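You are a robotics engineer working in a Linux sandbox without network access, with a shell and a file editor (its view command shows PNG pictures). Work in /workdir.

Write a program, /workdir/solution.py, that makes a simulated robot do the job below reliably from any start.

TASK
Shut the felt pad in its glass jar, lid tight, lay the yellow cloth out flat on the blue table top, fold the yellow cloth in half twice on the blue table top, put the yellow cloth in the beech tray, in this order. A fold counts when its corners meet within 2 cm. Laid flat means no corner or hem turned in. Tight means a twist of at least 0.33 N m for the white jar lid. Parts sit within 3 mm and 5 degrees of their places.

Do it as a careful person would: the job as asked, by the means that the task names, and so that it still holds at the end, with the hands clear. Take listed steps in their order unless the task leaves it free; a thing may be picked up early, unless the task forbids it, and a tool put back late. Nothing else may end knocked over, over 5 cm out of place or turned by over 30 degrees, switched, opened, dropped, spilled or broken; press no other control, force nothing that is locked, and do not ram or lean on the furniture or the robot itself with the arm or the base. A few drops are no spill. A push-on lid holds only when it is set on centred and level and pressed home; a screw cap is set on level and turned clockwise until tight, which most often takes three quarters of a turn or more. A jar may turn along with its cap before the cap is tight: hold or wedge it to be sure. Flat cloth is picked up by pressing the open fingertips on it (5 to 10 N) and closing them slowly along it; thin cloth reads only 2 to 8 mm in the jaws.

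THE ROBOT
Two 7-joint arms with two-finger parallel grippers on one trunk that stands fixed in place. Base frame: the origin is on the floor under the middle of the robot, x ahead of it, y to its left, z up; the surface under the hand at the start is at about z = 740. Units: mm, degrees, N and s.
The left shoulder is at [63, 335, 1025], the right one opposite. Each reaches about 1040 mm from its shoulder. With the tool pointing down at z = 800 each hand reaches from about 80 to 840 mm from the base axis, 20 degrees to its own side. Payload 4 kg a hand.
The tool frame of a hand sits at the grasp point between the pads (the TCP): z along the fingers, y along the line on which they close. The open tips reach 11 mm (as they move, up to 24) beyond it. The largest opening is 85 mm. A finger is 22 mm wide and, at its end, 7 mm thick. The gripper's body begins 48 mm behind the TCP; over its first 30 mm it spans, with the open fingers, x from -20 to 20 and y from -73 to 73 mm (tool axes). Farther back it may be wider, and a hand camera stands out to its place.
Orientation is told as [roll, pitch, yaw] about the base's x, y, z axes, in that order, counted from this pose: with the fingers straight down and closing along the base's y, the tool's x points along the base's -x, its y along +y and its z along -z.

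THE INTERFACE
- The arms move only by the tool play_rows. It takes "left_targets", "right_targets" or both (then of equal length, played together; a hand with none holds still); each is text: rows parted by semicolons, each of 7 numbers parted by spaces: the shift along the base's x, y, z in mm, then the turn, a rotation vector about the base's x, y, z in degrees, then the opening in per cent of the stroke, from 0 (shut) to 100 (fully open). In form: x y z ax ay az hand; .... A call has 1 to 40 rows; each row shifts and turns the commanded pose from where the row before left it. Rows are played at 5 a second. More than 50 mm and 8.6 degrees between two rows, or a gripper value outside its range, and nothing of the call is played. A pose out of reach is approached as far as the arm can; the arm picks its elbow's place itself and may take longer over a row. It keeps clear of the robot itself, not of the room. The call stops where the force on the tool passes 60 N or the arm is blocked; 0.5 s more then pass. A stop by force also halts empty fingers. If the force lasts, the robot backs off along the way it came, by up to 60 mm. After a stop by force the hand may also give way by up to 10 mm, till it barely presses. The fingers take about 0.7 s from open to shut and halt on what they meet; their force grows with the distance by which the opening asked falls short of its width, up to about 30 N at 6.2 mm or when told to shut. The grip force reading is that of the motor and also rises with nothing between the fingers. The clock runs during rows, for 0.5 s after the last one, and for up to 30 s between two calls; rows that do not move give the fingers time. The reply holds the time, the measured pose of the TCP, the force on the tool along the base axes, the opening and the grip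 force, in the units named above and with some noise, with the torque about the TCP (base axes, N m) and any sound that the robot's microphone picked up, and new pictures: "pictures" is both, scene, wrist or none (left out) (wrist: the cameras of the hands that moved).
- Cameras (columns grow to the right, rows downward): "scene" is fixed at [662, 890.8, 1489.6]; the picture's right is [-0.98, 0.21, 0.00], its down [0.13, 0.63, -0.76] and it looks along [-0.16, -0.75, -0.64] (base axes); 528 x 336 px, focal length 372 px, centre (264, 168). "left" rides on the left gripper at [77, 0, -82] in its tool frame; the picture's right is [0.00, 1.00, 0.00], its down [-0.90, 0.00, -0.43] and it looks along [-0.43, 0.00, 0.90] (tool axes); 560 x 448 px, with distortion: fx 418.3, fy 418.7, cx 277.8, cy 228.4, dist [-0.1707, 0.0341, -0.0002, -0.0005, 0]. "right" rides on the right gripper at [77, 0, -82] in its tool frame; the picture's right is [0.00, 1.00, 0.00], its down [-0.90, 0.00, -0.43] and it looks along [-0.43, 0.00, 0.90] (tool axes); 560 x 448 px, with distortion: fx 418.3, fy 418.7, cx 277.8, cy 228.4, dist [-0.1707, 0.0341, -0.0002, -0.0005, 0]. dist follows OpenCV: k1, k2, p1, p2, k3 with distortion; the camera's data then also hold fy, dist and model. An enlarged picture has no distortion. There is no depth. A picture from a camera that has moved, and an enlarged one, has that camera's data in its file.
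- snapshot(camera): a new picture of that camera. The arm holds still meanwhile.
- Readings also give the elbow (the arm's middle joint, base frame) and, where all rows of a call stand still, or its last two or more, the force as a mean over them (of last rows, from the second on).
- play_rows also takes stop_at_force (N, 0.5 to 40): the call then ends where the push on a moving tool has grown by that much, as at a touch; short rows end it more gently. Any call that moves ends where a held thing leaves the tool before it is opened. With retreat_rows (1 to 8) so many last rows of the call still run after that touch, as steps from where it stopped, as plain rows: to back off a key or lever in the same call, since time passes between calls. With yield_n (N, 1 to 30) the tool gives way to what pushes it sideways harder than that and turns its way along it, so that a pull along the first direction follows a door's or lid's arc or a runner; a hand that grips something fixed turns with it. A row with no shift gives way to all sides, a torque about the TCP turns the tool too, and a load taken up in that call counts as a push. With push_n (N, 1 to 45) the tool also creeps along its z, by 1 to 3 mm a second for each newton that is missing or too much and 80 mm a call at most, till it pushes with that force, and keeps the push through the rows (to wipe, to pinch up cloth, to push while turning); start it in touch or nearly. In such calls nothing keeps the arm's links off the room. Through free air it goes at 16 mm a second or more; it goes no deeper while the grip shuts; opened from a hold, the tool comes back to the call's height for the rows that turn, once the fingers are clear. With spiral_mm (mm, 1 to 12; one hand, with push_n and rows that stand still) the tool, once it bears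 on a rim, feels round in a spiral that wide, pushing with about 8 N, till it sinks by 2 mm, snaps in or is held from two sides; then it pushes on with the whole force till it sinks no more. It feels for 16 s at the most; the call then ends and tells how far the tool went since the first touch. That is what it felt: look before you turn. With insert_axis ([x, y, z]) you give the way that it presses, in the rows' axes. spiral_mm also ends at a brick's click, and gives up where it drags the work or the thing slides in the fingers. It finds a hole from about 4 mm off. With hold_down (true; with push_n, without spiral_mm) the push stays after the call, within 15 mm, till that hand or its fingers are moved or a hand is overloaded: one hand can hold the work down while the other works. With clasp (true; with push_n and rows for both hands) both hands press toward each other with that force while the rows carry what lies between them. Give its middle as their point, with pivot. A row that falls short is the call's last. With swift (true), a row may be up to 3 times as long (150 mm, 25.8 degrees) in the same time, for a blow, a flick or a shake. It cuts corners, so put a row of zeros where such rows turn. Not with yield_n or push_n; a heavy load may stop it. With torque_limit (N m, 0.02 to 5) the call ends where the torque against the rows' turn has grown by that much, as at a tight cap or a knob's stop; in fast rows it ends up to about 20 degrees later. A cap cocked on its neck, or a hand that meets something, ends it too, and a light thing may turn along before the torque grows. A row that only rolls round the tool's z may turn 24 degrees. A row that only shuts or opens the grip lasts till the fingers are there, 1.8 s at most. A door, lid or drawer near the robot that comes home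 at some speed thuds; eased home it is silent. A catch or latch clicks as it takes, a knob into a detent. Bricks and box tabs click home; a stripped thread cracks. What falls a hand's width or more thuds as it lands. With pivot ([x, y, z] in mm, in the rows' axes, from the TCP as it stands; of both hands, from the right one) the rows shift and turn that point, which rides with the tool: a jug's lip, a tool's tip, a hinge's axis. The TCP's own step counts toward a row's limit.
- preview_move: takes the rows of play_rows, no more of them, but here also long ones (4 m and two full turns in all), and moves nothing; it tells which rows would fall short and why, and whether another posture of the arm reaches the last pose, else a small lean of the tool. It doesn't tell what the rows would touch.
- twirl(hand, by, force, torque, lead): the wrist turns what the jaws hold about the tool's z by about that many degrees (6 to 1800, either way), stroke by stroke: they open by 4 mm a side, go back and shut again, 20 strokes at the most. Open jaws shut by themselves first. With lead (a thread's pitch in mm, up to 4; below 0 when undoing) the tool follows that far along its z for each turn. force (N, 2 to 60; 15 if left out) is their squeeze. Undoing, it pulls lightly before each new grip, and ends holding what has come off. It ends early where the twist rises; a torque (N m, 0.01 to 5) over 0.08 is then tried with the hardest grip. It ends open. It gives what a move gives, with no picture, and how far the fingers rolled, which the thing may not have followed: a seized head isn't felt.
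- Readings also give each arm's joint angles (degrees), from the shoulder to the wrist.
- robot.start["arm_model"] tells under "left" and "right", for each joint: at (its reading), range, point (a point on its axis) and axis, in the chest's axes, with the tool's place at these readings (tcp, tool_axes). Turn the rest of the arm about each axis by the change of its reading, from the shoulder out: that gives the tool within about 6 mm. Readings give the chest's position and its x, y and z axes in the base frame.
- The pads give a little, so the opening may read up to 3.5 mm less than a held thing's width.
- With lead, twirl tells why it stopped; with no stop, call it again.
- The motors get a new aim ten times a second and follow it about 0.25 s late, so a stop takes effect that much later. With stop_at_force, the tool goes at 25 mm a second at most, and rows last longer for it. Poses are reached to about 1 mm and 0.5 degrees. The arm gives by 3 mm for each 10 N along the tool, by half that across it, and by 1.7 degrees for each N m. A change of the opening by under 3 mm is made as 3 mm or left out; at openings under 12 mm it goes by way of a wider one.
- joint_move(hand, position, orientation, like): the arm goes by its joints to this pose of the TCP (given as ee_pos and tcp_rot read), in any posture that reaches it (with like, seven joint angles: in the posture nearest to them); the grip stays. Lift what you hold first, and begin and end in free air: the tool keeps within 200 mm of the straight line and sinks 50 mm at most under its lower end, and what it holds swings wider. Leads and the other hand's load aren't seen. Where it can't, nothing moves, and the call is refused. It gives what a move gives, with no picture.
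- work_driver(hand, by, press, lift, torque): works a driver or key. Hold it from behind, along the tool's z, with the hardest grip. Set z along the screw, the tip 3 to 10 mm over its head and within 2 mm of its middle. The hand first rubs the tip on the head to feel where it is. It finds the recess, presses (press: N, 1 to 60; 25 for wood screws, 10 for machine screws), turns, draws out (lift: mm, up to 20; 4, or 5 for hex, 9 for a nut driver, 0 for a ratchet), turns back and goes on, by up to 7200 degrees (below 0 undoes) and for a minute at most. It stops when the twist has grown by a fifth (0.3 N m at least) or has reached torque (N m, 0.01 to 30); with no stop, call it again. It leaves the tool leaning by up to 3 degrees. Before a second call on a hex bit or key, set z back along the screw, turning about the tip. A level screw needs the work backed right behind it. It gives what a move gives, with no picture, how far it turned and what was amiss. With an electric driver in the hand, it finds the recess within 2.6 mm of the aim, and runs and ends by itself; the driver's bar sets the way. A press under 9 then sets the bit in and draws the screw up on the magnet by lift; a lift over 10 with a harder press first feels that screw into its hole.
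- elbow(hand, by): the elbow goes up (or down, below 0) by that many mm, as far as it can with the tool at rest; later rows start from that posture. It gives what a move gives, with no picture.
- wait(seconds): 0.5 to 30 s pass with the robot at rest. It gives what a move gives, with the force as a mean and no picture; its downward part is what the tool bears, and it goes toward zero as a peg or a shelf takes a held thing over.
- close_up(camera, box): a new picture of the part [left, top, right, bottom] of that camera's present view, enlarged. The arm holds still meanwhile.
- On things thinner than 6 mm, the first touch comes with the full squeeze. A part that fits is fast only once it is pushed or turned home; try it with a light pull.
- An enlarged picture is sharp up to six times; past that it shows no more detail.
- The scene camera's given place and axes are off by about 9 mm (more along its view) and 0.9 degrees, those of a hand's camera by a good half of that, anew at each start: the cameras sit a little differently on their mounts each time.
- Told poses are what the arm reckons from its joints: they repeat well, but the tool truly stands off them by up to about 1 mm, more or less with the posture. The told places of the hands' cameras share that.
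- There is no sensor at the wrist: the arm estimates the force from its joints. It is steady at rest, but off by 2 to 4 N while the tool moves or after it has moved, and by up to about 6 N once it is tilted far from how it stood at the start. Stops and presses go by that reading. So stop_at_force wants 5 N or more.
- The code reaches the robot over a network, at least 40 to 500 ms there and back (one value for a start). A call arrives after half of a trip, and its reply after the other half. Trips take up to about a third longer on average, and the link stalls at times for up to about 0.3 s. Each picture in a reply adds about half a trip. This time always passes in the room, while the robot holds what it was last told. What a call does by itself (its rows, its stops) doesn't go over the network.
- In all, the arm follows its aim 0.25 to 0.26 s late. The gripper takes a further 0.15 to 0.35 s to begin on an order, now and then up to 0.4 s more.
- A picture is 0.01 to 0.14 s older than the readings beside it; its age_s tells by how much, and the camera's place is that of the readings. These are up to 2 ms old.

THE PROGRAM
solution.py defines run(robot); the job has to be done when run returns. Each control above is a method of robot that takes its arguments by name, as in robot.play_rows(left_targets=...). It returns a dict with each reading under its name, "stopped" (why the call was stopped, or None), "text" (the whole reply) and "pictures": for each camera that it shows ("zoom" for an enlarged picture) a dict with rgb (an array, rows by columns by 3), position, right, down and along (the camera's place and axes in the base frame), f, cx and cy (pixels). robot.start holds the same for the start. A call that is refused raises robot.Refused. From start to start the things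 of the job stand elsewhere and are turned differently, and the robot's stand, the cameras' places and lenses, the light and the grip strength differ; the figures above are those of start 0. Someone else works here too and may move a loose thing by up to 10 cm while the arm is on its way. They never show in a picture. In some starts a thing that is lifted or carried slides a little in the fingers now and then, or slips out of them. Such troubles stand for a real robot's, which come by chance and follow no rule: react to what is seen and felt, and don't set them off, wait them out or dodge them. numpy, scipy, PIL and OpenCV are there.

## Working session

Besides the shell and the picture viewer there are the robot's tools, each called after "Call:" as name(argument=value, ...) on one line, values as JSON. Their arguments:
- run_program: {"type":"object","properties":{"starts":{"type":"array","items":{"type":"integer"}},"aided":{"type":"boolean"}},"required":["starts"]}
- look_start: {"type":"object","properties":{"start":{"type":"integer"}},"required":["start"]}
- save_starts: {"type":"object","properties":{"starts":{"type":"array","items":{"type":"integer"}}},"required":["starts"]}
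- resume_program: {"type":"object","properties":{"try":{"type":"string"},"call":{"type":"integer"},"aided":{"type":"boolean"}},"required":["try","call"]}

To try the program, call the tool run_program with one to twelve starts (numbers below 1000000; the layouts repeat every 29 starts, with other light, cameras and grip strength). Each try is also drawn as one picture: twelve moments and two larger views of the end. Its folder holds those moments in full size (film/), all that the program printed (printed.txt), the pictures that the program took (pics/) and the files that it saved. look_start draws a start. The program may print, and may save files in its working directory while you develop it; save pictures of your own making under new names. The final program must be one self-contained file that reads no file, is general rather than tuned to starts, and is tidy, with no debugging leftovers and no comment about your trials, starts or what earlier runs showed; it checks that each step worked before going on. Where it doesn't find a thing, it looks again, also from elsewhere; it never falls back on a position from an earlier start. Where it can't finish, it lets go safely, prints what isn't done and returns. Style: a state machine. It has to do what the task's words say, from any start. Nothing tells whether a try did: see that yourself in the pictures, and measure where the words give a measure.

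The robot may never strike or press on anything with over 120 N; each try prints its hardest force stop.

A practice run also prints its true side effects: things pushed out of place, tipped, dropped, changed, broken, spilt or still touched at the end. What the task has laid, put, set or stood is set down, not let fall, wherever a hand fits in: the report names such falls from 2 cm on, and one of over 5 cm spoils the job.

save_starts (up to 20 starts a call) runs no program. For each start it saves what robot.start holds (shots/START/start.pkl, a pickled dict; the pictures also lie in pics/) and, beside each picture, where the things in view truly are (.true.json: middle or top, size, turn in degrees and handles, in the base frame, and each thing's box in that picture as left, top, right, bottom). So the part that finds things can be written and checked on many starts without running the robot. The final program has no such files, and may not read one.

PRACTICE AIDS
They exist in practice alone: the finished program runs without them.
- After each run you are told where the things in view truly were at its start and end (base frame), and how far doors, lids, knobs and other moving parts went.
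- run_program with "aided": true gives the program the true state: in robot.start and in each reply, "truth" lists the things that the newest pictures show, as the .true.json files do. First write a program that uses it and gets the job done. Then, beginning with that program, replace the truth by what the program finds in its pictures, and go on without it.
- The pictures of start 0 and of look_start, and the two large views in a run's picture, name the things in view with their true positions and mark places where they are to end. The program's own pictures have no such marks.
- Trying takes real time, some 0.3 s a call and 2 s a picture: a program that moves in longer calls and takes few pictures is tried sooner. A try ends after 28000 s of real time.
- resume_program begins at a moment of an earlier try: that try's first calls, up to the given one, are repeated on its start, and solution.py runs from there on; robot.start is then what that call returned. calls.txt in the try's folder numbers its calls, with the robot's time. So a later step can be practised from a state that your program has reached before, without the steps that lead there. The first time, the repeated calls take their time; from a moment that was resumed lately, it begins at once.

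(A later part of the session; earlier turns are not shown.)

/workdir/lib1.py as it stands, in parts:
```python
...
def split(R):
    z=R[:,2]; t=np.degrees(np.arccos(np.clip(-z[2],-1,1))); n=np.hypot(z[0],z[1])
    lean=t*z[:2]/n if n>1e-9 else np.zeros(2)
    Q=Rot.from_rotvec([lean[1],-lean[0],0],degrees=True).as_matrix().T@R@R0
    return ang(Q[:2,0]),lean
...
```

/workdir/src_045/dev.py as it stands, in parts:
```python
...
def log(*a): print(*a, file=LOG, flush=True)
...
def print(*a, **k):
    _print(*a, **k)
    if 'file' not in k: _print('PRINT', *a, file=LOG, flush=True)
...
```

```bash
cd /workdir && cat src/e_cell.py src/b_view.py
```

```text
# ---------------------------------------------------------------- looking about

def view_offers(side, target, distance, spin_by=0.0, aim=(17.0, 0.0), slant=0.0):
    """Poses from which the hand's camera sees the target, as nearly `slant` from straight above as may be."""
    way = azimuth(side, target)
    for angle in np.arange(-16.0, 57.0, 8.0):
        down, out = ray(angle)
        lean = ray(way) * angle + turned(np.array(aim), way + spin_by)
        if norm(lean) < 66.0:
            yield Pose(target - distance * at(ray(way) * out, -down), way + spin_by, lean, abs(angle - slant)).carrying(CAMERA)


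class Cell:
    """The arms and cameras, and what is known of the top and the things on it."""

    def __init__(self, robot):
        self.arms = Arms(robot)
        self.mounts = {camera: np.zeros(6) for camera in SIDES + ("scene",)}
        self.casts = {camera: np.zeros(2) for camera in self.mounts}
        self.top = self.tray = self.outline = None
        self.blue, self.places = [], {}

    def table(self, without=(), cloth=False):
        """The top with the things that the hands have to keep off."""
        things = [[*xy, TOP + disc.height, disc.radius] for disc, xy in self.places.items() if disc not in without]
        if self.tray:
            rim = Outline.through(replace(self.tray, half=self.tray.half - 4.0).corners).points[::8]
            things += [[*xy, TRAY_RIM, 7.0] for xy in rim]
        if cloth and self.outline:
            spots = np.vstack([self.outline.points[::7], Patch.around(self.outline.points).grid(25.0).reshape(-1, 2)])
            depths = [self.outline.depth(xy) for xy in spots]
            things += [[*xy, TOP + min(25.0 + 1.2 * depth, 85.0), min(depth, 17.0) + 1.0]
                       for xy, depth in zip(spots, depths) if depth > -1.0]
        return replace(self.top, things=np.reshape(things, (-1, 4)))

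    def nearer(self, xy):
        return min(SIDES, key=lambda side: norm(xy - SHOULDER[side][:2]))

    def view(self, camera):
        """The camera's picture from the newest reply, or else a new one."""
        picture = (self.arms.reply.get("pictures") or {}).get(camera)
        if picture is None:
            picture = self.arms.call("snapshot", camera=camera)["pictures"][camera]
        cast = View(picture, cast=self.casts[camera]).colour_cast()
        if cast is not None:
            self.casts[camera] = cast
        return View(picture, self.mounts[camera], self.casts[camera])

    def away(self, side):
        return norm(self.arms.pose(side).p - self.top.rest(side).p) > 20.0

    def retire(self, sides=SIDES):
        """Takes these hands to rest: together, or else one by one, if need be by the joints."""
        arms = self.arms
        ways = {side: self.top.way(side, arms.pose(side), self.top.rest(side)) for side in sides if self.away(side)}
        if ways and arms.can_play(ways):
            return arms.go(ways, tolerance=15.0)
        for side in sorted(ways, key=lambda side: not arms.can_play({side: ways[side]})):
            if arms.can_play({side: ways[side]}):
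                arms.go({side: ways[side]}, tolerance=15.0)
            else:
                arms.swing(side, self.top.rest(side))

    def travel(self, goals, gap=STROKE, pictures="none"):
        """Takes empty hands to their goals, and any other to rest. Tells whether there was a way."""
        for _ in range(2):
            ways = {side: self.top.way(side, self.arms.pose(side), goals.get(side) or self.top.rest(side), gap) + [Step(rows=2)]
                    for side in SIDES if side in goals or self.away(side)}
            if self.arms.can_play(ways):
                self.arms.go(ways, pictures=pictures)
                return True
            self.retire()
        return False

    def look(self, side, target, distance, **how):
        """The view of a hand's camera on the target from this far or a little more; None if the hand can't get there."""
        for further in (0.0, 70.0, 140.0, 210.0):
            pose = self.table().first(side, view_offers(side, target, distance + further, **how))
            if pose and pose.p[2] > TOP + 120.0 and self.travel({side: pose}, pictures="wrist"):
                return self.view(side)
        return None

    def find_top(self):
        """A first idea of the blue top, from the fixed camera; the arms may hide parts of it, each time others."""
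        view = self.view("scene")
        self.blue += [view.ground(blob, TOP) for blob in blobs(ndimage.binary_opening(view.blue), least=600)[:2]]
        if not self.blue:
            raise Trouble("the blue top does not show")
        fits = (Table.around(np.vstack(parts)) for count in (1, 2, 3) for parts in itertools.combinations(self.blue, count))
        self.top = min(fits, key=lambda top: norm(top.half - TOP_HALF))

    def survey(self, shift=0.0):
        """Looks over the whole top, and measures it and the tray. Returns the views."""
        views = []
        for part in (0.5, 0.0, -0.55):
            xy = self.top.point(part * self.top.half[0] + shift, 0.0)
            views.append(self.look(self.nearer(xy), at(xy, TOP), 620.0, slant=8.0 + abs(shift) / 8.0))
        views = list(filter(None, views))
        if len(views) < 2:
            raise Trouble("the top can't be looked over")
        edges = [view.ground(blob, TOP) for view in views for blob in blobs(ndimage.binary_opening(view.blue, iterations=2), 1500)]
        self.top = Table.around(np.vstack([edge for edge in edges if self.top.margin(edge.mean(0)) > 0.0]))
        self.tray = next(filter(None, (find_tray(view, self.top) for view in views)), self.tray)
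        outlines = list(filter(None, (Outline.find(view, self.top) for view in views)))
        self.outline = max(outlines, key=lambda outline: (outline.whole, outline.share), default=None)
        return views

    def search(self, discs):
        """Looks for these things all over the top, from other places each time, till all have shown."""
        for shift in (0.0, -110.0, 110.0):
            views = self.survey(shift)
            found = {disc: max((find_disc(view, disc, self.top, tray=self.tray) for view in views), key=lambda hit: hit[1])
                     for disc in discs}
            self.places = {disc: xy for disc, (xy, score) in found.items() if score > SHOWN[disc]}
            if len(self.places) == len(discs) and self.tray:
                return True
        return False

    def spot(self, disc, view):
        """Looks for the thing near its last place; notes and returns how far it has gone, or raises Trouble."""
        xy, score = find_disc(view, disc, self.top, self.places[disc]) if view else (None, 0.0)
        if score < SHOWN[disc]:
            raise Trouble(f"the {disc.name} does not show where it was")
        gone, self.places[disc] = norm(xy - self.places[disc]), xy
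        return gone

    def calibrate(self, side, known):
        """Finds how the hand's camera truly sits, from views of the jar's rim; `known`: the jar's place is known well."""
        sights = []
        for distance, spin_by, aim in ((520.0, 0.0, (12.0, 20.0)), (520.0, 0.0, (12.0, -20.0)), (230.0, -60.0, (8.0, -12.0)),
                                       (230.0, 0.0, (34.0, 0.0)), (230.0, 60.0, (8.0, 12.0))):
            view = self.look(side, at(self.places[JAR], JAR.level), distance, spin_by=spin_by, aim=aim)
            if view is None:
                continue
            guesses = [View(view.picture, np.array([0.0, 0.0, forward, 0.0, 0.0, 0.0]), view.cast) for forward in range(-24, 25, 8)]
            (xy, score), view = max(((find_disc(guess, JAR, self.top, self.places[JAR], 40.0), guess) for guess in guesses),
                                    key=lambda hit: hit[0][1])
            if score > SHOWN[JAR]:
                rim = at(xy, JAR.level)
                sights.append((view.picture, view.pixels(rim), 0.5 + norm(rim - view.position) / 700.0))

        def misfit(x):
            misses = [(View(picture, x[:6]).ground(pixel, JAR.level)[0] - self.places[JAR] - x[6:]) / spread
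                      for picture, pixel, spread in sights]
            return np.concatenate(misses + [x[:3] / [3.5, 3.5, 7.0], x[3:6] / 0.4, x[6:] / (1.0 if known else 30.0)])

        fit = least_squares(misfit, np.zeros(8))
        if len(sights) >= (2 if known else 3) and np.abs(fit.fun[:-8]).max() < 3.5:
            self.mounts[side], self.places[JAR] = fit.x[:6], self.places[JAR] + fit.x[6:]
        elif not known:
            raise Trouble(f"the views of the jar from the {side} hand do not agree")

    def look_at_cloth(self, near, level):
        """The cloth's whole outline, seen from above; it is looked for round `near` first."""
        side, best = self.nearer(near), None
        for hand, distance, spin_by in ((side, 620.0, 0.0), (side, 680.0, 0.0), (side, 680.0, 40.0), (OTHER[side], 680.0, 0.0)):
            view = self.look(hand, at(near, TOP), distance, spin_by=spin_by, aim=(20.0, 0.0), slant=8.0)
            outline = view and Outline.find(view, self.top, level)
            if outline:
                best, near = outline, Patch.around(outline.points).centre
                if outline.whole:
                    break
        if best is None:
            self.survey()
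            best = self.outline
        if best is None:
            raise Trouble("the cloth does not show")
        self.outline = best
        return best

    def look_at_tray(self):
        view = self.look(self.nearer(self.tray.centre), at(self.tray.centre, TOP), 560.0, slant=8.0)
        tray = view and find_tray(view, self.top)
        if tray:
            self.tray = tray
        else:
            self.survey()

    def let_go(self):
        """Sets down whatever the hands may hold, opens them and takes them up."""
        arms = self.arms
        shut = [side for side in SIDES if arms.asked[side] < arms.gap(side) - 1.0]
        if shut and self.top:
            inward = max(60.0 - self.top.half[1] - self.top.local(arms.pose(side).p)[1] for side in shut)
            if inward > 45.0:
                arms.play({side: [Step(arms.pose(side).shifted(at(self.top.v * (inward + 60.0), 0.0)), speed=100.0)] for side in shut})
            for side in shut:
                pose = arms.pose(side)
                arms.play({side: [Step(pose.raised(min(0.0, TOP + 27.0 - pose.p[2])), speed=100.0)]}, stop_at_force=7.0)
        arms.play({side: [Step(gap=min(STROKE, max(arms.gap(side) + 22.0, PINCH)), rows=5, ramp=True)] for side in SIDES})
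        low = [side for side in SIDES if arms.pose(side).p[2] < TRAVEL]
        if low:
            arms.play({side: [Step(arms.pose(side).shifted(-45.0 * arms.pose(side).axes[:, 2] + 10.0 * UP), speed=100.0),
                              Step(arms.pose(side).shifted(-45.0 * arms.pose(side).axes[:, 2] + 110.0 * UP))] for side in low})


# ---------------------------------------------------------------- pictures

class View:
    """A picture with its camera. `mount` corrects the told camera: a shift (mm) and a turn (degrees) in its axes."""

    def __init__(self, picture, mount=np.zeros(6), cast=(0.0, 0.0)):
        self.picture, self.cast = picture, np.array(cast, np.float32)
        told = np.array([picture["right"], picture["down"], picture["along"]], float).T
        self.position = np.asarray(picture["position"], float) + told @ mount[:3]
        self.axes = told @ cv2.Rodrigues(np.radians(mount[3:]))[0]
        self.lens = np.array([[picture["f"], 0.0, picture["cx"]], [0.0, picture.get("fy", picture["f"]), picture["cy"]],
                              [0.0, 0.0, 1.0]])
        self.distortion = np.array(picture.get("dist", np.zeros(5)), float)

    def pixels(self, points):
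        """Where these points show in the picture."""
        local = (np.asarray(points, float) - self.position) @ self.axes
        plane = np.clip(local[..., :2] / np.maximum(local[..., 2:], 1e-3), -1.5, 1.5)
        x, y, r2 = plane[..., 0], plane[..., 1], (plane ** 2).sum(-1)
        k1, k2, p1, p2, k3 = self.distortion
        scale = 1.0 + r2 * (k1 + r2 * (k2 + r2 * k3))
        bent = np.stack([x * scale + 2 * p1 * x * y + p2 * (r2 + 2 * x * x),
                         y * scale + p1 * (r2 + 2 * y * y) + 2 * p2 * x * y], -1)
        return np.where(r2[..., None] < 1.5, bent * np.diag(self.lens)[:2] + self.lens[:2, 2] - 0.5, -1e3)

    def ground(self, pixels, z):
        """Where the rays through these pixels meet the level z."""
        plane = cv2.undistortPoints(np.asarray(pixels, float).reshape(-1, 1, 2) + 0.5, self.lens, self.distortion)[:, 0]
        rays = np.column_stack([plane, np.ones(len(plane))]) @ self.axes.T
        return (self.position + rays * (z - self.position[2]) / np.minimum(rays[:, 2:], -1e-3))[:, :2]

    def sample(self, image, xy, z):
        """The image's values at a grid of places on the level z; zero where the picture ends."""
        places = np.concatenate([xy, np.full(xy.shape[:-1] + (1,), z)], -1)
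        return cv2.remap(image.astype(np.float32), self.pixels(places).astype(np.float32), None, cv2.INTER_LINEAR)

    @cached_property
    def logs(self):
        return np.log(cv2.GaussianBlur(self.picture["rgb"].astype(np.float32), (0, 0), 0.7) + 4.0)

    @cached_property
    def tints(self):
        """How red (against green) and how yellow (green against blue) each pixel is; grey has neither."""
        return -np.diff(self.logs, axis=2) - self.cast

    @cached_property
    def light(self):
        """Brightness on a log scale, counted from that of the blue top."""
        light = self.logs.mean(2)
        return light - np.median(light[self.blue] if self.blue.any() else light)

    @cached_property
    def blue(self):
        return (self.tints.sum(2) < -0.42) & (self.picture["rgb"][..., 2] > 35)

    @cached_property
    def yellow(self):
        red, yellow = self.tints.transpose(2, 0, 1)
        return (yellow > 0.22) & (red < 0.42 * yellow) & (red > -0.05) & (self.light > -1.3)

    @cached_property
    def wooden(self):
        red, yellow = self.tints.transpose(2, 0, 1)
        return (yellow > 0.18) & (red >= 0.42 * yellow) & (self.light > -1.0)

    @cached_property
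    def orange(self):
        return self.wooden & (self.tints.sum(2) > 0.68)

    @cached_property
    def white(self):
        return (np.abs(self.tints).max(2) < 0.14) & (self.light > 0.1)

    @cached_property
    def hidden(self):
        """Where the black fingers or the picture's border hide the top."""
        grey = (np.abs(self.tints).max(2) < 0.2) & (self.light < 0.3)
        grey = ndimage.binary_opening(grey, iterations=2)
        labels = ndimage.label(grey)[0]
        hidden = np.isin(labels, labels[-3][labels[-3] > 0])
        hidden[[0, -1]] = hidden[:, [0, -1]] = True
        return hidden

    def colour_cast(self):
        """The camera's cast, told by the blue top; None if too little of it shows."""
        if self.blue.sum() < 6000:
            return None
        return self.cast + np.median(self.tints[self.blue], axis=0) - BLUE_TINTS


def blobs(mask, least=20):
    """The outlines of a mask's patches in pixels, the largest first."""
    outlines = cv2.findContours(mask.astype(np.uint8), cv2.RETR_EXTERNAL, cv2.CHAIN_APPROX_NONE)[0]
    return [outline[:, 0] for outline in sorted(outlines, key=cv2.contourArea, reverse=True)
            if cv2.contourArea(outline) >= least]


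@dataclass(frozen=True)
class Disc:
    """A round thing: the level at which it is looked for and its radius there, its outer radius and its height,
    the TCP's level for gripping it, and the opening asked for then."""
    name: str
    level: float
    mark: float
    radius: float
    height: float
    grip: float
    squeeze: float


JAR = Disc("jar", TOP + 60.0, 25.3, 29.0, 60.0, TOP + 48.0, 0.0)
PAD = Disc("pad", TOP + 14.0, 17.0, 17.0, 24.0, TOP + 37.0, 27.0)
LID = Disc("lid", TOP + 13.5, 29.0, 29.3, 14.0, TOP + 23.0, 0.0)
SHUT_JAR = Disc("shut jar", TOP + 63.0, 29.0, 29.3, 66.0, TOP + 48.0, 0.0)
SHOWN = {JAR: 0.36, PAD: 0.3, LID: 0.5, SHUT_JAR: 0.5}  # the least score of a thing that is there


def find_disc(view, disc, table, near=None, within=130.0, least=1.0, tray=None):
    """The middle of the jar's dark rim, the white lid or the orange pad, and how well it shows (0 to 1).
    The part `least` of it has to be in the picture. It is not looked for in the tray."""
    step, area = (1.0, table) if near is None else (0.5, Patch(near, table.u, np.full(2, within)))
    xy = area.grid(step, 45.0)
    r = np.hypot(*np.meshgrid(*[np.arange(-44.0, 44.1, step)] * 2)).astype(np.float32)
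    if disc is JAR:
        size = int(9 / step) | 1
        lines = cv2.morphologyEx(view.sample(view.light, xy, disc.level), cv2.MORPH_BLACKHAT, np.ones((size, size)))
        image, inner = np.clip(lines / 0.35, 0.0, 1.0), np.exp(-((r - disc.mark) / 1.2) ** 2)
        outer = ((np.abs(r - disc.mark) > 4.0) & (np.abs(r - disc.mark) < 9.0)).astype(np.float32)
    else:
        image = view.sample(view.orange if disc is PAD else view.white, xy, disc.level)
        inner, outer = (r < disc.mark).astype(np.float32), ((r > disc.mark) & (r < disc.mark + 12.0)).astype(np.float32)
    shown = view.sample(np.ones(view.light.shape), xy, disc.level)
    means = [cv2.filter2D(image, -1, part) / np.maximum(cv2.filter2D(shown, -1, part), least * part.sum())
             for part in (inner, outer)]
    score = means[0] - means[1]
    score[(np.abs(table.local(xy)) > table.half - 8.0).any(-1) | (np.abs(area.local(xy)) > area.half).any(-1)] = 0.0
    if tray:
        score[(np.abs(tray.local(xy)) < tray.half + 15.0).all(-1)] = 0.0
    best = np.unravel_index(score.argmax(), score.shape)
    weights = np.clip(score - 0.9 * score[best], 0.0, None) * (np.linalg.norm(xy - xy[best], axis=-1) < 12.0) + 1e-12
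    return (xy * weights[..., None]).sum((0, 1)) / weights.sum(), float(score[best])
```

```bash
cd /workdir && ls runs | tail -14 && grep -h "pinch<\|follow<lay_down\|PLAN" runs/048_start71/log.txt | tail -40 | cut -c1-330
```

```text
046_start78
047_start78
048_start71
048_start72
048_start73
048_start75
048_start76
048_start77
048_start78
048_start79
048_start81
048_start83
048_start84
048_start85
  PLAN fold False span 333->378.0 cost 68 turn 4 way -90 edge [-164  163] l[-351 -131] cl85 tilt0 r[ -19 -157] cl85 tilt0
[322] 734.2s 8r pinch<lay_down {'push_n': 8.0} |l [522.5 269.6 765.8] h85 l[0 0] F[ 0.  -0.5  8. ] Mz-0.04 gap 12.4/1 |r [496.  -60.7 765.6] h85 l[0 0] F[-1.7  0.3  6.6] Mz0.14 gap 14.0/0
[323] 741.7s 7r pinch<lay_down  |l [521.5 269.6 766.3] h85 l[0 0] F[ 2.5 -1.3  0.5] Mz0.06 gap 2.3/30 |r [495.9 -62.1 767.4] h85 l[0 0] F[ 0.3 -0.2  0.1] Mz0.01 gap 2.3/30
[324] 744.5s 10r follow<lay_down  |l [ 549.2  185.6 1136.9] h90 l[0 0] F[ 1.2 -0.3 -0.9] Mz0.01 gap 2.3/30 |r [ 549.8 -148.4 1136.5] h90 l[0 0] F[ 0.   1.  -0.5] Mz0.12 gap 2.3/30
[327] 749.6s 9r follow<lay_down  |l [ 852.4  252.6 1132.6] h90 l[36  0] F[ 0.8 -1.   0.2] Mz-0.14 gap 2.3/30 |r [ 849.1  -85.3 1128.3] h89 l[48 -1] F[ 0.4  0.6 -0.6] Mz0.1 gap 2.3/30
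[329] 755.0s 16r follow<lay_down  |l [523.2 251.3 819. ] h89 l[0 0] F[ 1.6 -1.8  0.2] Mz0.1 gap 2.3/30 |r [522.8 -84.4 819. ] h90 l[0 0] F[1.7 1.4 0.6] Mz0.07 gap 2.3/31
[332] 757.5s 5r follow<lay_down  |l [518.4 251.9 769.6] h90 l[0 0] F[ 0.6 -2.4  0.6] Mz0.08 gap 2.3/30 |r [519.5 -84.8 768.7] h90 l[0 0] F[1.4 0.8 1.6] Mz0.2 gap 2.3/30
  PLAN fold False span 329->378.0 cost 66 turn -3 way 90 edge [-164 -213] l[-331  101] cl-90 tilt0 r[ -3 117] cl-102 tilt32
[351] 787.5s 8r pinch<lay_down {'push_n': 8.0} |l [757.7 249.7 765.7] h-90 l[1 0] F[ 2.4 -0.5  6.6] Mz-0.09 gap 11.5/2 |r [772.7 -81.2 766.1] h78 l[ 7 31] F[5.8 0.4 8.2] Mz0.46 gap 12.1/1
[352] 794.5s 7r pinch<lay_down  |l [756.1 249.1 765.4] h-91 l[0 0] F[ 1.  -1.1  4.3] Mz-0.13 gap 3.2/4 |r [770.7 -81.2 766.6] h78 l[ 7 32] F[ 4.1 -0.6  3.5] Mz0.38 gap 3.2/4
[353] 797.8s 13r follow<lay_down  |l [ 547.9  184.2 1142.1] h-93 l[0 0] F[ 0.4 -1.1  0.4] Mz0.04 gap 2.9/4 |r [ 550.7 -135.1 1141.9] h75 l[0 0] F[ 1.4 -0.2 -0.3] Mz0.24 gap 2.3/30
[356] 802.1s 5r follow<lay_down  |l [ 395.1  252.5 1143.6] h-93 l[1 0] F[ 1.4 -2.  -0.5] Mz-0.02 gap 2.9/4 |r [ 398.3  -75.2 1143.8] h75 l[0 0] F[ 1.5 -0.2  0.7] Mz0.09 gap 2.3/30
[358] 808.4s 19r follow<lay_down  |l [719.1 253.3 805. ] h-93 l[36 -2] F[ 2.1 -1.5  0.3] Mz-0.03 gap 2.9/4 |r [721.6 -71.7 804.1] h76 l[35 -9] F[-0.9  0.9 -0.3] Mz0.07 gap 2.3/30
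[361] 812.2s 9r follow<lay_down  |l [750.1 252.  772.8] h-93 l[0 0] F[ 3.2 -2.8  2.6] Mz0.06 gap 3.2/5 |r [751.6 -79.  771.3] h76 l[ 3 12] F[1.9 1.2 0.2] Mz0.14 gap 2.3/29
  PLAN fold False span 327->378.0 cost 68 turn 4 way -90 edge [-164  163] l[-328 -130] cl84 tilt0 r[  -2 -153] cl87 tilt0
[380] 841.2s 8r pinch<lay_down {'push_n': 8.0} |l [523.7 246.7 765.6] h85 l[0 0] F[0.5 0.6 7.5] Mz-0.05 gap 12.8/1 |r [500.1 -78.2 765.4] h87 l[0 0] F[-1.3  1.2  8. ] Mz0.07 gap 12.8/0
[381] 848.7s 7r pinch<lay_down  |l [522.8 246.8 766.2] h84 l[0 0] F[ 1.3 -0.4 -0.1] Mz-0.02 gap 2.3/30 |r [499.9 -79.5 766.5] h87 l[0 0] F[ 1.   0.8 -0.2] Mz-0.06 gap 2.3/29
[382] 851.5s 10r follow<lay_down  |l [ 549.2  182.3 1144.7] h88 l[0 0] F[ 1.8 -1.5 -0.6] Mz0.04 gap 2.3/30 |r [ 548.7 -145.4 1144.6] h91 l[0 0] F[ 1.7 -1.2 -0.1] Mz0.14 gap 2.3/30
[385] 856.6s 9r follow<lay_down  |l [ 848.3  252.3 1136.4] h89 l[48 -1] F[ 1.  -1.8  2.9] Mz-0.05 gap 2.3/30 |r [ 849.3  -83.9 1135.6] h91 l[48  0] F[-0.7  1.3 -1.2] Mz-0.03 gap 2.3/30
[387] 862.1s 16r follow<lay_down  |l [536.  250.4 805.2] h88 l[-36   1] F[ 3.  -2.6 -0.6] Mz-0.06 gap 2.3/30 |r [536.4 -84.  805.3] h91 l[-36  -1] F[ 2.2 -0.5  2.2] Mz-0.2 gap 2.3/29
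[390] 865.4s 9r follow<lay_down  |l [506.  251.1 768.6] h89 l[0 0] F[ 1.7 -1.9  0.9] Mz0.03 gap 2.3/30 |r [506.5 -83.3 768.9] h91 l[0 0] F[0.1 0.8 0.4] Mz0.05 gap 2.3/30
  PLAN fold True span 333->0.0 cost 13 turn -0 way 90 edge [-164 -153] l[-332  -16] cl90 tilt0 r[  0 -16] cl90 tilt0
[409] 897.8s 8r pinch<lay_down {'push_n': 8.0} |l [634.8 251.  765.8] h90 l[0 0] F[ 1.2 -1.8  8.4] Mz0.03 gap 12.4/1 |r [634.  -80.4 765.6] h90 l[0 0] F[ 0.3 -0.4  7.2] Mz-0.02 gap 12.4/0
[410] 904.8s 7r pinch<lay_down  |l [632.9 250.5 766. ] h90 l[0 0] F[1.9 0.4 1.7] Mz0.06 gap 3.2/4 |r [633.6 -82.6 766.4] h90 l[0 0] F[-0.2  0.2  0.2] Mz0.04 gap 2.3/30
[411] 907.1s 8r follow<lay_down  |l [550.  186.1 997.4] h90 l[0 0] F[ 1.1 -0.1 -0.8] Mz0.12 gap 3.2/4 |r [ 549.1 -147.6  996.9] h90 l[0 0] F[ 2.1 -1.2  0.5] Mz0.04 gap 2.3/29
[412] 909.0s 5r follow<lay_down  |l [395.  250.1 996.1] h90 l[0 0] F[ 1.6 -0.3 -0.4] Mz0.07 gap 3.2/4 |r [394.9 -82.9 997.4] h90 l[0 0] F[ 1.8  0.  -0.4] Mz0.18 gap 2.3/29
[414] 914.0s 13r follow<lay_down  |l [642.8 249.8 798.9] h90 l[0 0] F[ 0.8 -2.1  0.2] Mz-0.04 gap 3.2/4 |r [642.5 -82.6 797.4] h90 l[0 0] F[-0.4  0.4  0.9] Mz0.07 gap 2.3/30
[415] 915.4s 3r follow<lay_down  |l [661.9 249.3 768.2] h90 l[0 0] F[ 1.  -1.5  1.7] Mz0.2 gap 3.2/4 |r [662.1 -83.2 769.5] h90 l[0 0] F[ 0.  -1.   1.1] Mz0.1 gap 2.3/30
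  PLAN fold True span 165->0.0 cost 120 turn 45 way 45 edge [-164  -20] l[-164   17] cl-0 tilt0 r[-165 -147] cl-0 tilt24
[429] 946.0s 8r pinch<lay_down {'push_n': 8.0} |l [673.4  87.5 765.9] h-0 l[0 0] F[ 2.4 -2.   8. ] Mz-0.05 gap 12.4/4
[430] 948.7s 7r pinch<lay_down  |l [671.2  87.8 765.8] h-0 l[0 0] F[ 0.6 -2.2  2. ] Mz-0.03 gap 3.2/29
[431] 950.9s 7r pinch<lay_down  |l [670.7  88.3 814.1] h-0 l[0 0] F[ 1.1 -1.3 -0.2] Mz-0.11 gap 3.2/30 |r [507.3  88.5 775. ] h0 l[24  0] F[0.8 0.6 2.5] Mz-0.02 gap 59.9/0
[432] 963.2s 6r pinch<lay_down  |r [507.7  89.  775.2] h-0 l[24  0] F[0.4 0.4 2.3] Mz0.05 gap 4.0/11
[433] 966.2s 11r follow<lay_down  |l [608.8  77.7 988.6] h45 l[0 0] F[ 1.3 -1.5 -0.6] Mz0.07 gap 3.2/30 |r [490.8 -39.8 989.9] h45 l[17 17] F[ 1.6  2.1 -1. ] Mz0.07 gap 4.0/11
[434] 968.9s 6r follow<lay_down  |l [564.8 267.7 986.8] h45 l[0 0] F[ 1.8 -1.5 -0.2] Mz-0.06 gap 3.2/30 |r [448.8 151.5 990.4] h45 l[17 17] F[ 2.   1.4 -0.2] Mz0.13 gap 4.0/10
[438] 974.9s 11r follow<lay_down  |l [669.9 163.4 907.7] h45 l[0 0] F[ 3.4 -2.5 -0.4] Mz-0.06 gap 3.2/30 |r [553.1  46.9 908.3] h45 l[17 17] F[ 0.8  0.1 -0.2] Mz0.24 gap 4.0/10
[441] 977.7s 7r follow<lay_down  |l [779.7  53.7 796.4] h45 l[ 17 -17] F[ 2.  -1.3  1.7] Mz0.01 gap 3.2/30 |r [673.1 -65.7 800.9] h45 l[9 8] F[0.  0.7 1.4] Mz0.08 gap 4.0/11
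[444] 980.0s 4r follow<lay_down  |l [794.6  38.1 774.7] h45 l[ 17 -17] F[ 2.5 -0.9  6.7] Mz-0.11 gap 3.6/30 |r [687.9 -79.4 775.3] h45 l[9 9] F[-0.9  1.2  7. ] Mz0.17 gap 4.0/11
[458] 1006.8s 8r pinch<tow {'push_n': 8.0} |r [757.2 -34.  768.3] h-133 l[-2 23] F[ 4.2 -2.2  8.7] Mz0.36 gap 15.1/5
[459] 1009.4s 7r pinch<tow  |r [755.8 -33.  768.2] h-133 l[-2 23] F[ 3.9 -1.8  4.1] Mz0.2 gap 13.1/28
```

```bash
cd /workdir && cat > tools/t60.py <<'E'
import re,sys,glob,collections
rows=[]
for r in sys.argv[1:]:
  for f in sorted(glob.glob(f'runs/{r}_*/log.txt')):
    L=[l for l in open(f) if l.startswith('[')]
    for i,l in enumerate(L):
        if 'pinch<' in l and 'push_n' in l and 'press<' not in l:
            g=lambda l:dict((h,(float(a),int(b))) for h,a,b in re.findall(r'\|([lr]) \[.*?gap ([\d.]+)/(\d+)',l))
            seq=[g(x) for x in L[i:i+9] if 'gap' in x]
            for h in seq[0]:
                rows.append((f.split('/')[1],h,[s.get(h) for s in seq[:6]]))
for r in rows[:70]: print(r[0],r[1],r[2])
E
python tools/t60.py 048
```

```text
048_start71 l [(14.4, 2), (6.5, 5), (4.3, 30), (4.3, 30), (4.3, 29), (4.3, 30)]
048_start71 r [(14.0, 5), (7.2, 22), (4.3, 30), (4.3, 30), (4.3, 30), (4.3, 30)]
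048_start71 l [(13.1, 2), (2.3, 30), (2.3, 30), (2.3, 30), (2.3, 30), (2.0, 30)]
048_start71 r [(11.2, 1), (2.9, 7), (2.9, 7), (2.9, 7), (2.9, 7), (2.9, 6)]
048_start71 l [(11.5, 1), (2.9, 5), (2.9, 5), (2.9, 5), (2.9, 5), (2.9, 5)]
048_start71 r [(15.1, 4), (2.0, 29), (2.0, 30), (2.0, 30), (2.0, 30), (2.0, 30)]
048_start71 l [(12.4, 1), (2.3, 30), (2.3, 30), (2.3, 30), (2.3, 30), (2.3, 30)]
048_start71 r [(12.4, 1), (2.3, 30), (2.3, 30), (2.3, 30), (2.3, 30), (2.3, 30)]
048_start71 l [(13.7, 0), (2.3, 30), (2.3, 29), (2.3, 30), (2.3, 29), (2.3, 30)]
048_start71 r [(13.1, 1), (2.9, 13), (2.9, 13), (2.9, 13), (2.9, 13), (2.9, 13)]
048_start71 l [(10.1, 2), (2.9, 8), (2.9, 8), (2.9, 8), (2.9, 8), (2.9, 8)]
048_start71 r [(11.2, 1), (3.2, 30), (3.2, 30), (3.2, 30), (3.2, 31), (3.2, 30)]
048_start71 l [(11.2, 1), (2.9, 6), (2.9, 6), (2.9, 6), (2.9, 6), (2.9, 6)]
048_start71 r [(11.5, 0), (4.0, 6), (2.9, 3), (2.9, 4), (2.9, 4), (2.9, 4)]
048_start71 l [(13.1, 0), (2.3, 30), (2.3, 30), (2.3, 30), (2.3, 30), (2.3, 30)]
048_start71 r [(11.2, 0), (2.3, 6), (2.3, 6), (2.3, 5), (2.3, 6), (2.3, 5)]
048_start71 l [(12.4, 1), (2.3, 30), (2.3, 30), (2.3, 30), (2.3, 30), (2.3, 30)]
048_start71 r [(14.0, 0), (2.3, 30), (2.3, 30), (2.3, 30), (2.3, 30), (2.3, 30)]
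048_start71 l [(11.5, 2), (3.2, 4), (2.9, 4), (2.9, 4), (2.9, 4), (2.9, 4)]
048_start71 r [(12.1, 1), (3.2, 4), (2.3, 30), (2.3, 30), (2.3, 30), (2.3, 30)]
048_start71 l [(12.8, 1), (2.3, 30), (2.3, 30), (2.3, 29), (2.3, 30), (2.3, 30)]
048_start71 r [(12.8, 0), (2.3, 29), (2.3, 30), (2.3, 30), (2.3, 30), (2.3, 30)]
048_start71 l [(12.4, 1), (3.2, 4), (3.2, 4), (3.2, 4), (3.2, 4), (3.2, 4)]
048_start71 r [(12.4, 0), (2.3, 30), (2.3, 29), (2.3, 29), (2.3, 30), (2.3, 30)]
048_start71 l [(12.4, 4), (3.2, 29), (3.2, 30), None, (3.2, 30), (3.2, 30)]
048_start71 r [(15.1, 5), (13.1, 28), (9.2, 26), (9.2, 26), (9.2, 26), (34.0, 0)]
048_start72 l [(13.2, 0), (0.0, 19), (0.0, 19), (50.4, 1), (50.4, 0), (72.4, 0)]
048_start72 r [(7.7, 7), (3.3, 24), (3.3, 25), (50.8, 2), (50.4, 0), (72.4, 0)]
048_start72 l [(13.6, 0), (4.4, 4), (2.9, 24), (2.9, 24), (2.9, 24), (2.9, 24)]
048_start72 r [(14.3, 2), (6.8, 6), (6.4, 4), (6.4, 3), (6.4, 4), (6.4, 4)]
048_start72 l [(12.3, 0), (2.4, 24), (2.4, 24), (2.4, 24), (2.4, 23), (2.4, 24)]
048_start72 r [(13.2, 0), (2.4, 24), (2.4, 24), (2.4, 24), (2.4, 24), (2.4, 24)]
048_start72 l [(12.8, 0), (4.4, 3), (2.4, 24), (2.4, 24), (2.4, 24), (2.4, 24)]
048_start72 r [(12.8, 0), (3.3, 3), (3.3, 2), (3.3, 2), (0.0, 20), (0.0, 19)]
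048_start72 l [(12.8, 0), (2.4, 24), (2.4, 24), (2.4, 24), (2.4, 24), (2.4, 24)]
048_start72 r [(12.8, 1), (5.3, 2), (3.5, 24), (3.5, 23), (3.5, 24), (3.5, 24)]
048_start72 l [(13.2, 0), (2.9, 4), (2.9, 5), (2.9, 4), (2.9, 4), (2.9, 5)]
048_start72 r [(13.6, 0), (2.9, 6), (2.9, 5), (2.9, 6), (2.9, 6), (2.9, 6)]
048_start72 l [(12.3, 0), (0.0, 0), (0.0, 1), (49.9, 0), (49.5, 0), (71.5, 0)]
048_start72 r [(12.1, 0), (3.3, 3), (3.3, 3), (50.8, 0), (50.4, 0), (73.3, 0)]
048_start72 l [(13.6, 0), (2.9, 4), (2.4, 4), (2.4, 3), (0.0, 20), (0.0, 20)]
048_start72 r [(13.6, 3), (4.0, 24), (2.0, 24), (2.0, 24), (2.0, 24), (2.0, 24)]
048_start72 l [(13.2, 2), (2.9, 4), (2.9, 3), (2.9, 3), (2.0, 24), (2.0, 24)]
048_start72 r [(12.8, 0), (3.5, 4), (3.3, 3), (3.3, 3), (3.3, 2), (3.3, 2)]
048_start72 l [(14.1, 2), (2.9, 10), (2.9, 10), (2.9, 10), (2.9, 10), (2.9, 10)]
048_start72 r [(13.2, 0), (2.4, 6), (2.4, 6), (2.4, 6), (2.4, 6), (2.4, 6)]
048_start72 l [(12.8, 0), (3.3, 2), (3.3, 2), (3.3, 2), (3.3, 3), (3.3, 2)]
048_start72 r [(14.1, 1), (2.4, 24), (2.4, 23), (2.4, 23), (2.4, 24), (2.4, 24)]
048_start73 l [(14.1, 2), (4.0, 6), (4.0, 5), (4.0, 5), (4.0, 6), (4.0, 6)]
048_start73 r [(14.5, 5), (5.7, 20), (4.8, 33), (4.8, 33), (4.8, 33), (4.8, 34)]
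048_start73 l [(13.7, 0), (4.4, 8), (4.4, 8), (4.0, 7), (4.0, 7), (4.0, 6)]
048_start73 r [(15.5, 7), (4.8, 32), (4.8, 33), (4.8, 33), (4.8, 33), (4.8, 32)]
048_start73 l [(14.1, 1), (4.8, 5), (4.4, 5), (4.4, 5), (4.4, 4), (4.4, 4)]
048_start73 r [(15.5, 7), (9.2, 30), (4.0, 32), (4.0, 33), (4.0, 33), (4.0, 33)]
048_start73 l [(13.7, 4), (4.4, 4), (4.4, 5), (4.4, 4), (4.4, 4), (4.4, 4)]
048_start73 r [(13.7, 1), (2.3, 33), (2.3, 33), (2.3, 33), (2.3, 33), (2.3, 33)]
048_start73 l [(14.1, 0), (2.7, 7), (2.7, 6), (2.7, 7), (2.7, 6), (2.7, 6)]
048_start73 r [(13.7, 1), (2.1, 33), (2.1, 33), (2.1, 33), (2.1, 32), (2.1, 32)]
048_start73 l [(13.2, 0), (7.6, 24), (2.7, 8), (2.7, 8), (2.7, 8), (2.7, 8)]
048_start73 r [(13.7, 0), (6.1, 8), (2.3, 33), (2.3, 33), (2.3, 33), (2.3, 33)]
048_start73 l [(13.7, 1), (2.7, 6), (2.7, 6), (2.7, 7), (3.1, 8), (3.1, 7)]
048_start73 r [(13.7, 1), (2.1, 33), (2.1, 33), (2.1, 33), (2.1, 33), (2.1, 33)]
048_start73 l [(14.1, 0), (2.1, 32), (2.1, 33), (2.1, 33), (2.1, 32), (2.1, 33)]
048_start73 l [(13.2, 0), (2.3, 33), (2.3, 33), (2.3, 33), (2.3, 33), (2.3, 33)]
048_start73 r [(13.7, 2), (3.1, 4), (2.1, 33), (2.1, 33), (2.1, 33), (2.1, 33)]
048_start73 l [(13.2, 3), (4.0, 33), (4.0, 33), (4.0, 33), (4.0, 33), (4.0, 33)]
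048_start73 r [(13.2, 0), (2.1, 33), (2.1, 32), (2.1, 33), (2.1, 33), (2.1, 33)]
048_start73 l [(13.2, 6), (4.0, 33), (4.0, 33), (4.0, 33), (4.0, 33), (4.0, 33)]
048_start73 r [(13.2, 0), (2.3, 33), (2.3, 33), (2.3, 33), (2.3, 32), (2.3, 32)]
048_start73 l [(13.7, 2), (5.2, 22), (5.2, 22), (5.2, 22), (5.2, 22), (5.2, 22)]
```

```bash
cd /workdir && ls runs | tr '\n' ' ' | fold -w 200; echo; for d in runs/0{3,4}*; do n=$(ls -d runs/$(basename $d | cut -c1-3)_* | wc -l); if [ $n -le 2 ]; then echo "$d: $(head -c 200 $d/calls.txt | head -2 | tr '\n' ' ' | cut -c1-100) | $(grep -m1 STATE $d/log.txt) | $(grep -m1 LOOK $d/log.txt | cut -c1-90) | $(tail -1 $d/log.txt)"; fi; done; cat src/exp10.py src/exp11.py | head -80
```

```text
003_start0 004_start0 005_start0 005_start1 005_start14 005_start19 005_start2 005_start20 005_start21 005_start25 005_start26 005_start27 005_start6 005_start7 006_start14 007_start0 008_start0 008_s
tart17 009_start17 010_start2 011_start14 012_start14 013_start14 014_start0 014_start1 014_start14 014_start19 014_start2 014_start20 014_start21 014_start26 014_start28 014_start5 014_start6 014_sta
rt7 015_start123 015_start152 015_start181 015_start210 015_start239 015_start268 015_start297 015_start326 015_start36 015_start65 015_start7 015_start94 016_start239 017_start239 018_start0 018_star
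t14 018_start7 019_start0 019_start10 019_start11 019_start14 019_start2 019_start7 020_start0 020_start10 020_start11 020_start14 021_start1 021_start12 021_start15 021_start2 021_start22 021_start25
 021_start3 021_start4 021_start5 021_start6 021_start8 021_start9 022_start6 023_start6 024_start6 025_start10 025_start13 025_start15 025_start16 025_start17 025_start18 025_start20 025_start22 025_
start24 025_start4 025_start7 025_start8 026_start0 027_start0 027_start10 027_start13 027_start15 027_start16 027_start17 027_start20 027_start22 027_start24 027_start4 027_start7 027_start8 028_star
t1 028_start11 028_start12 028_start14 028_start17 028_start19 028_start2 028_start22 028_start3 028_start5 028_start6 028_start9 029_start3 030_start3 031_start3 032_start3 033_start3 034_start3 035_
start3 036_start3 037_start3 038_start3 039_start3 040_start3 041_start3 042_start3 043_start58 043_start59 043_start60 043_start61 043_start62 043_start63 043_start64 043_start66 043_start67 043_star
t68 043_start69 043_start70 044_start62 045_start60 045_start67 045_start71 045_start72 045_start73 045_start74 045_start75 045_start76 045_start77 045_start78 045_start80 045_start82 046_start78 047_
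start78 048_start71 048_start72 048_start73 048_start75 048_start76 048_start77 048_start78 048_start79 048_start81 048_start83 048_start84 048_start85 
runs/030_start3: 1 8.0 s joint_move 2 16.0 s joint_move  | STATE second_fold n=174 t=0 real=0 |   LOOK share 0.506 whole True flat False sides [354. 187. 359. 187.] miss 7 TRUE open 0.51 | END 496.4 real 126
runs/031_start3: 1 8.0 s joint_move 2 16.0 s joint_move  | STATE second_fold n=174 t=0 real=0 |   LOOK share 0.506 whole True flat False sides [354. 186. 359. 187.] miss 7 TRUE open 0.51 | END 453.9 real 12
runs/032_start3: 1 8.0 s joint_move 2 16.0 s joint_move  | STATE second_fold n=174 t=0 real=0 |   LOOK share 0.506 whole True flat False sides [354. 187. 359. 187.] miss 7 TRUE open 0.51 | END 489.7 real 116
runs/033_start3: 1 8.0 s joint_move 2 16.0 s joint_move  | STATE second_fold n=174 t=0 real=0 |   LOOK share 0.506 whole True flat False sides [354. 187. 359. 187.] miss 7 TRUE open 0.51 | END 477.0 real 56
runs/034_start3: 1 8.0 s joint_move 2 16.0 s joint_move  | STATE second_fold n=174 t=0 real=0 |   LOOK share 0.506 whole True flat False sides [354. 187. 359. 187.] miss 7 TRUE open 0.51 | END 481.2 real 74
runs/035_start3: 1 8.0 s joint_move 2 16.0 s joint_move  |  |  | END 475.0 real 65
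runs/036_start3: 1 8.0 s joint_move 2 16.0 s joint_move  |  |  | END 485.8 real 131
runs/037_start3: 1 8.0 s joint_move 2 16.0 s joint_move  |  |  | END 648.4 real 880
runs/038_start3: 1 8.0 s joint_move 2 16.0 s joint_move  |  |  | END 489.8 real 216
runs/039_start3: 1 8.0 s joint_move 2 16.0 s joint_move  |  |  | END 480.1 real 183
runs/040_start3: 1 8.0 s joint_move 2 16.0 s joint_move  | STATE second_fold n=174 t=0 real=0 |   LOOK share 0.506 whole True flat False sides [354. 186. 359. 187.] miss 7 TRUE open 0.51 | END 549.0 real 340
runs/041_start3: 1 8.0 s joint_move 2 16.0 s joint_move  |  |   LOOK share 0.255 whole True flat False sides [184. 178. 190. 179.] miss 3 TRUE open 0.26 | END 518.3 real 18
runs/042_start3: 1 8.0 s joint_move 2 16.0 s joint_move  | STATE stow n=207 t=0 real=0 |   LOOK share 0.256 whole True flat False sides [184. 179. 189. 179.] miss 3 TRUE open 0.26 | END 550.2 real 152
runs/044_start62: 1 8.1 s joint_move 2 15.5 s joint_move  |  |   LOOK share 1.006 whole True flat False sides [375. 354. 372. 359.] miss None TRUE open 1 | END 853.1 real 50
runs/046_start78: 1 8.5 s joint_move 2 16.4 s joint_move  |  |   LOOK share 0.959 whole True flat False sides [359. 330. 372. 354.] miss None TRUE open 0 | END 495.7 real 231
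runs/047_start78: 1 8.5 s joint_move 2 16.4 s joint_move  |  |   LOOK share 0.959 whole True flat False sides [359. 330. 372. 354.] miss None TRUE open 0 | END 715.4 real 764

KK = [0]
def shot(c, tag):
    A = c.arms
    for s in SIDES:
        if A.pose(s).p[2] < 880: cv2.imwrite(f'my_{KK[0]:02d}_{tag}.png', SPY.close_up(camera=s, box=[110, 130, 450, 420])['pictures']['zoom']['rgb'][:, :, ::-1]); KK[0] += 1
    log('   now', tag, tcloth())
def set_tips(c, xy, way, gap=0.0):
    T = c.cell.table()
    offers = [Pose(at(xy, TOP + 1.0), bearing(way) + 90 * sense, ray(bearing(way) + 90 * sense) * tilt, 0.5 * abs(tilt)).carrying([-11.0 * np.sign(tilt), 0, tip_length(gap)])
              for sense in (1, -1) for tilt in np.arange(-48., 49., 8.)]
    side, pose = min(((s, p) for s in SIDES for p in [T.first(s, offers, 70.)] if p), key=lambda i: i[1].cost)
    assert c.cell.travel({side: pose.raised(70.0)}, gap)
    c.arms.go({side: [Step(pose.raised(12.0), speed=150.0)]}, tolerance=12.0)
    return side, pose
def sweep(c, corner, out, start=50., opening=70., force=4.):
    A = c.arms; side, pose = set_tips(c, corner - out * start, out)
    c.press({side: pose}); shot(c, 'set')
    A.play({side: [Step(rows=3)]}, push_n=force, insert_axis=DOWN)
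    shrunk = tip_length(0.0) - tip_length(opening)
    A.play({side: [Step(A.pose(side).shifted(at(out * opening / 2, 0.0) + shrunk * A.pose(side).axes[:, 2]), opening, rows=9, ramp=True), Step(rows=2)]}, push_n=force, insert_axis=DOWN)
    shot(c, 'swept')
    A.play({side: [Step(A.pose(side).raised(60.0), speed=150.0)]}); shot(c, 'up')
def rub(c, corner, out, start, moves, force=4., across=False):
    A = c.arms; side, pose = set_tips(c, corner - out * start, left_of(out) if across else out)
    c.press({side: pose}); shot(c, 'set')
    A.play({side: [Step(rows=3)]}, push_n=force, insert_axis=DOWN)
    for m in moves:
        A.play({side: [Step(A.pose(side).shifted(at(out * m, 0.0)), speed=30.), Step(rows=1)]}, push_n=force, insert_axis=DOWN); shot(c, f'rub{m}')
    A.play({side: [Step(A.pose(side).raised(60.0), speed=150.0)]}); shot(c, 'up')
def ideal(O, k):
    q = np.array(SPY.truth['yellow cloth']['own_corners'])[k, :2]; C = O.corners(); i = int(np.argmin(np.linalg.norm(C - q, axis=1)))
    return C[i], unit(unit(C[i] - C[i - 1]) + unit(C[i] - C[(i + 1) % 4]))
def main(robot):
    global JOB
    JOB, state = load_state(robot, P['run'], P['n']); c = JOB.cloth
    O = c.look(); trial(c, O); c.look()

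KK = [0]
def shot(c, tag):
    if not P.get('pics', True): return
    ims = [SPY.snapshot(camera=s)['pictures'][s]['rgb'][130:, 40:520, ::-1] for s in SIDES]
    im = np.vstack(ims).copy(); cv2.putText(im, f'{KK[0]} {tag}', (5, 28), 0, 1.0, (0, 0, 255), 2)
    cv2.imwrite(f'my_{KK[0]:03d}_{tag}.png', im); KK[0] += 1
def kinds(O):
    q = np.array(SPY.truth['yellow cloth']['own_corners'], float); out = []; tips = O.tips()
    for p in q:
        dt = np.linalg.norm(O.points[tips] - p[:2], axis=1)
        good = dt.min() < 7 and abs(O.angle(tips[dt.argmin()]) - 90) < 22 and p[2] < 746
        out.append('ok' if good else 'up' if p[2] >= 746 else 'under')
    return q, out
_pinches = pinches
def pinches(table, corners, outline, fussy):
    found = _pinches(table, corners, outline, fussy)
    if P.get('outside') and len(corners) == 2:
        mid = (corners[0].point + corners[1].point) / 2
        found = [h for h in found if all(ray(p.heading) @ (p.p[:2] - mid) > -60 for p in h.values())] or found
    return found
def edge_plan(c, O, V, edges=('far', 'near')):
    T = c.cell.top; C = O.corners(); q, kind = kinds(O); options = []
    for k in range(4):
        ends = side_corners(C, k); name = 'far' if ends[0].inward @ T.v < -0.8 else 'near' if ends[0].inward @ T.v > 0.8 else 'side'
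        good = sum(kind[np.argmin(np.linalg.norm(q[:, :2] - e.point, axis=1))] == 'ok' for e in ends)
        options.append((-good, edges.index(name) if name in edges else 5, k))
    for _, _, k in sorted(options):
        ends = [replace(e, exact=True, **V.get('corner', {})) for e in side_corners(C, k)]
        apart = norm(ends[0].point - ends[1].point); length = CLOTH.sum() - min(CLOTH, key=lambda s: abs(s - apart))
        plan = c.plan(O, ends, Lay(c.zone(), length, 380.0, V.get('head', HEM), span=V.get('span', 378.0), **V.get('lay', dict(glide=55.0, short=10.0, back=6.0))))
        if plan: return plan
def bring(c, plan):
    c.pinch(plan.carry.holds)
    c.follow(plan.lift, 220.0)
    run = c.stretch(plan) if plan.lay.span > plan.carry.span else plan.run
    c.follow(run[:1], 180.0); c.arms.call("wait", seconds=0.8); c.follow(run[1:-1], 160.0); shot(c, 'glide')
    c.follow(run[-1:], 60.0); shot(c, 'landed')
    mid = np.mean([p.p[:2] for p in run[-1].values()], axis=0); across = left_of(plan.lane.way)
    out = {s: -turned(h.closing, plan.carry.turn) for s, h in plan.carry.holds.items()}
    side = {s: across * np.sign(across @ (p.p[:2] - mid)) for s, p in run[-1].items()}
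    c.trail, c.expected = plan.lane.way, plan.lane.edge + plan.lane.way * plan.lay.length / 2
    return out, side, plan.lane.way
```

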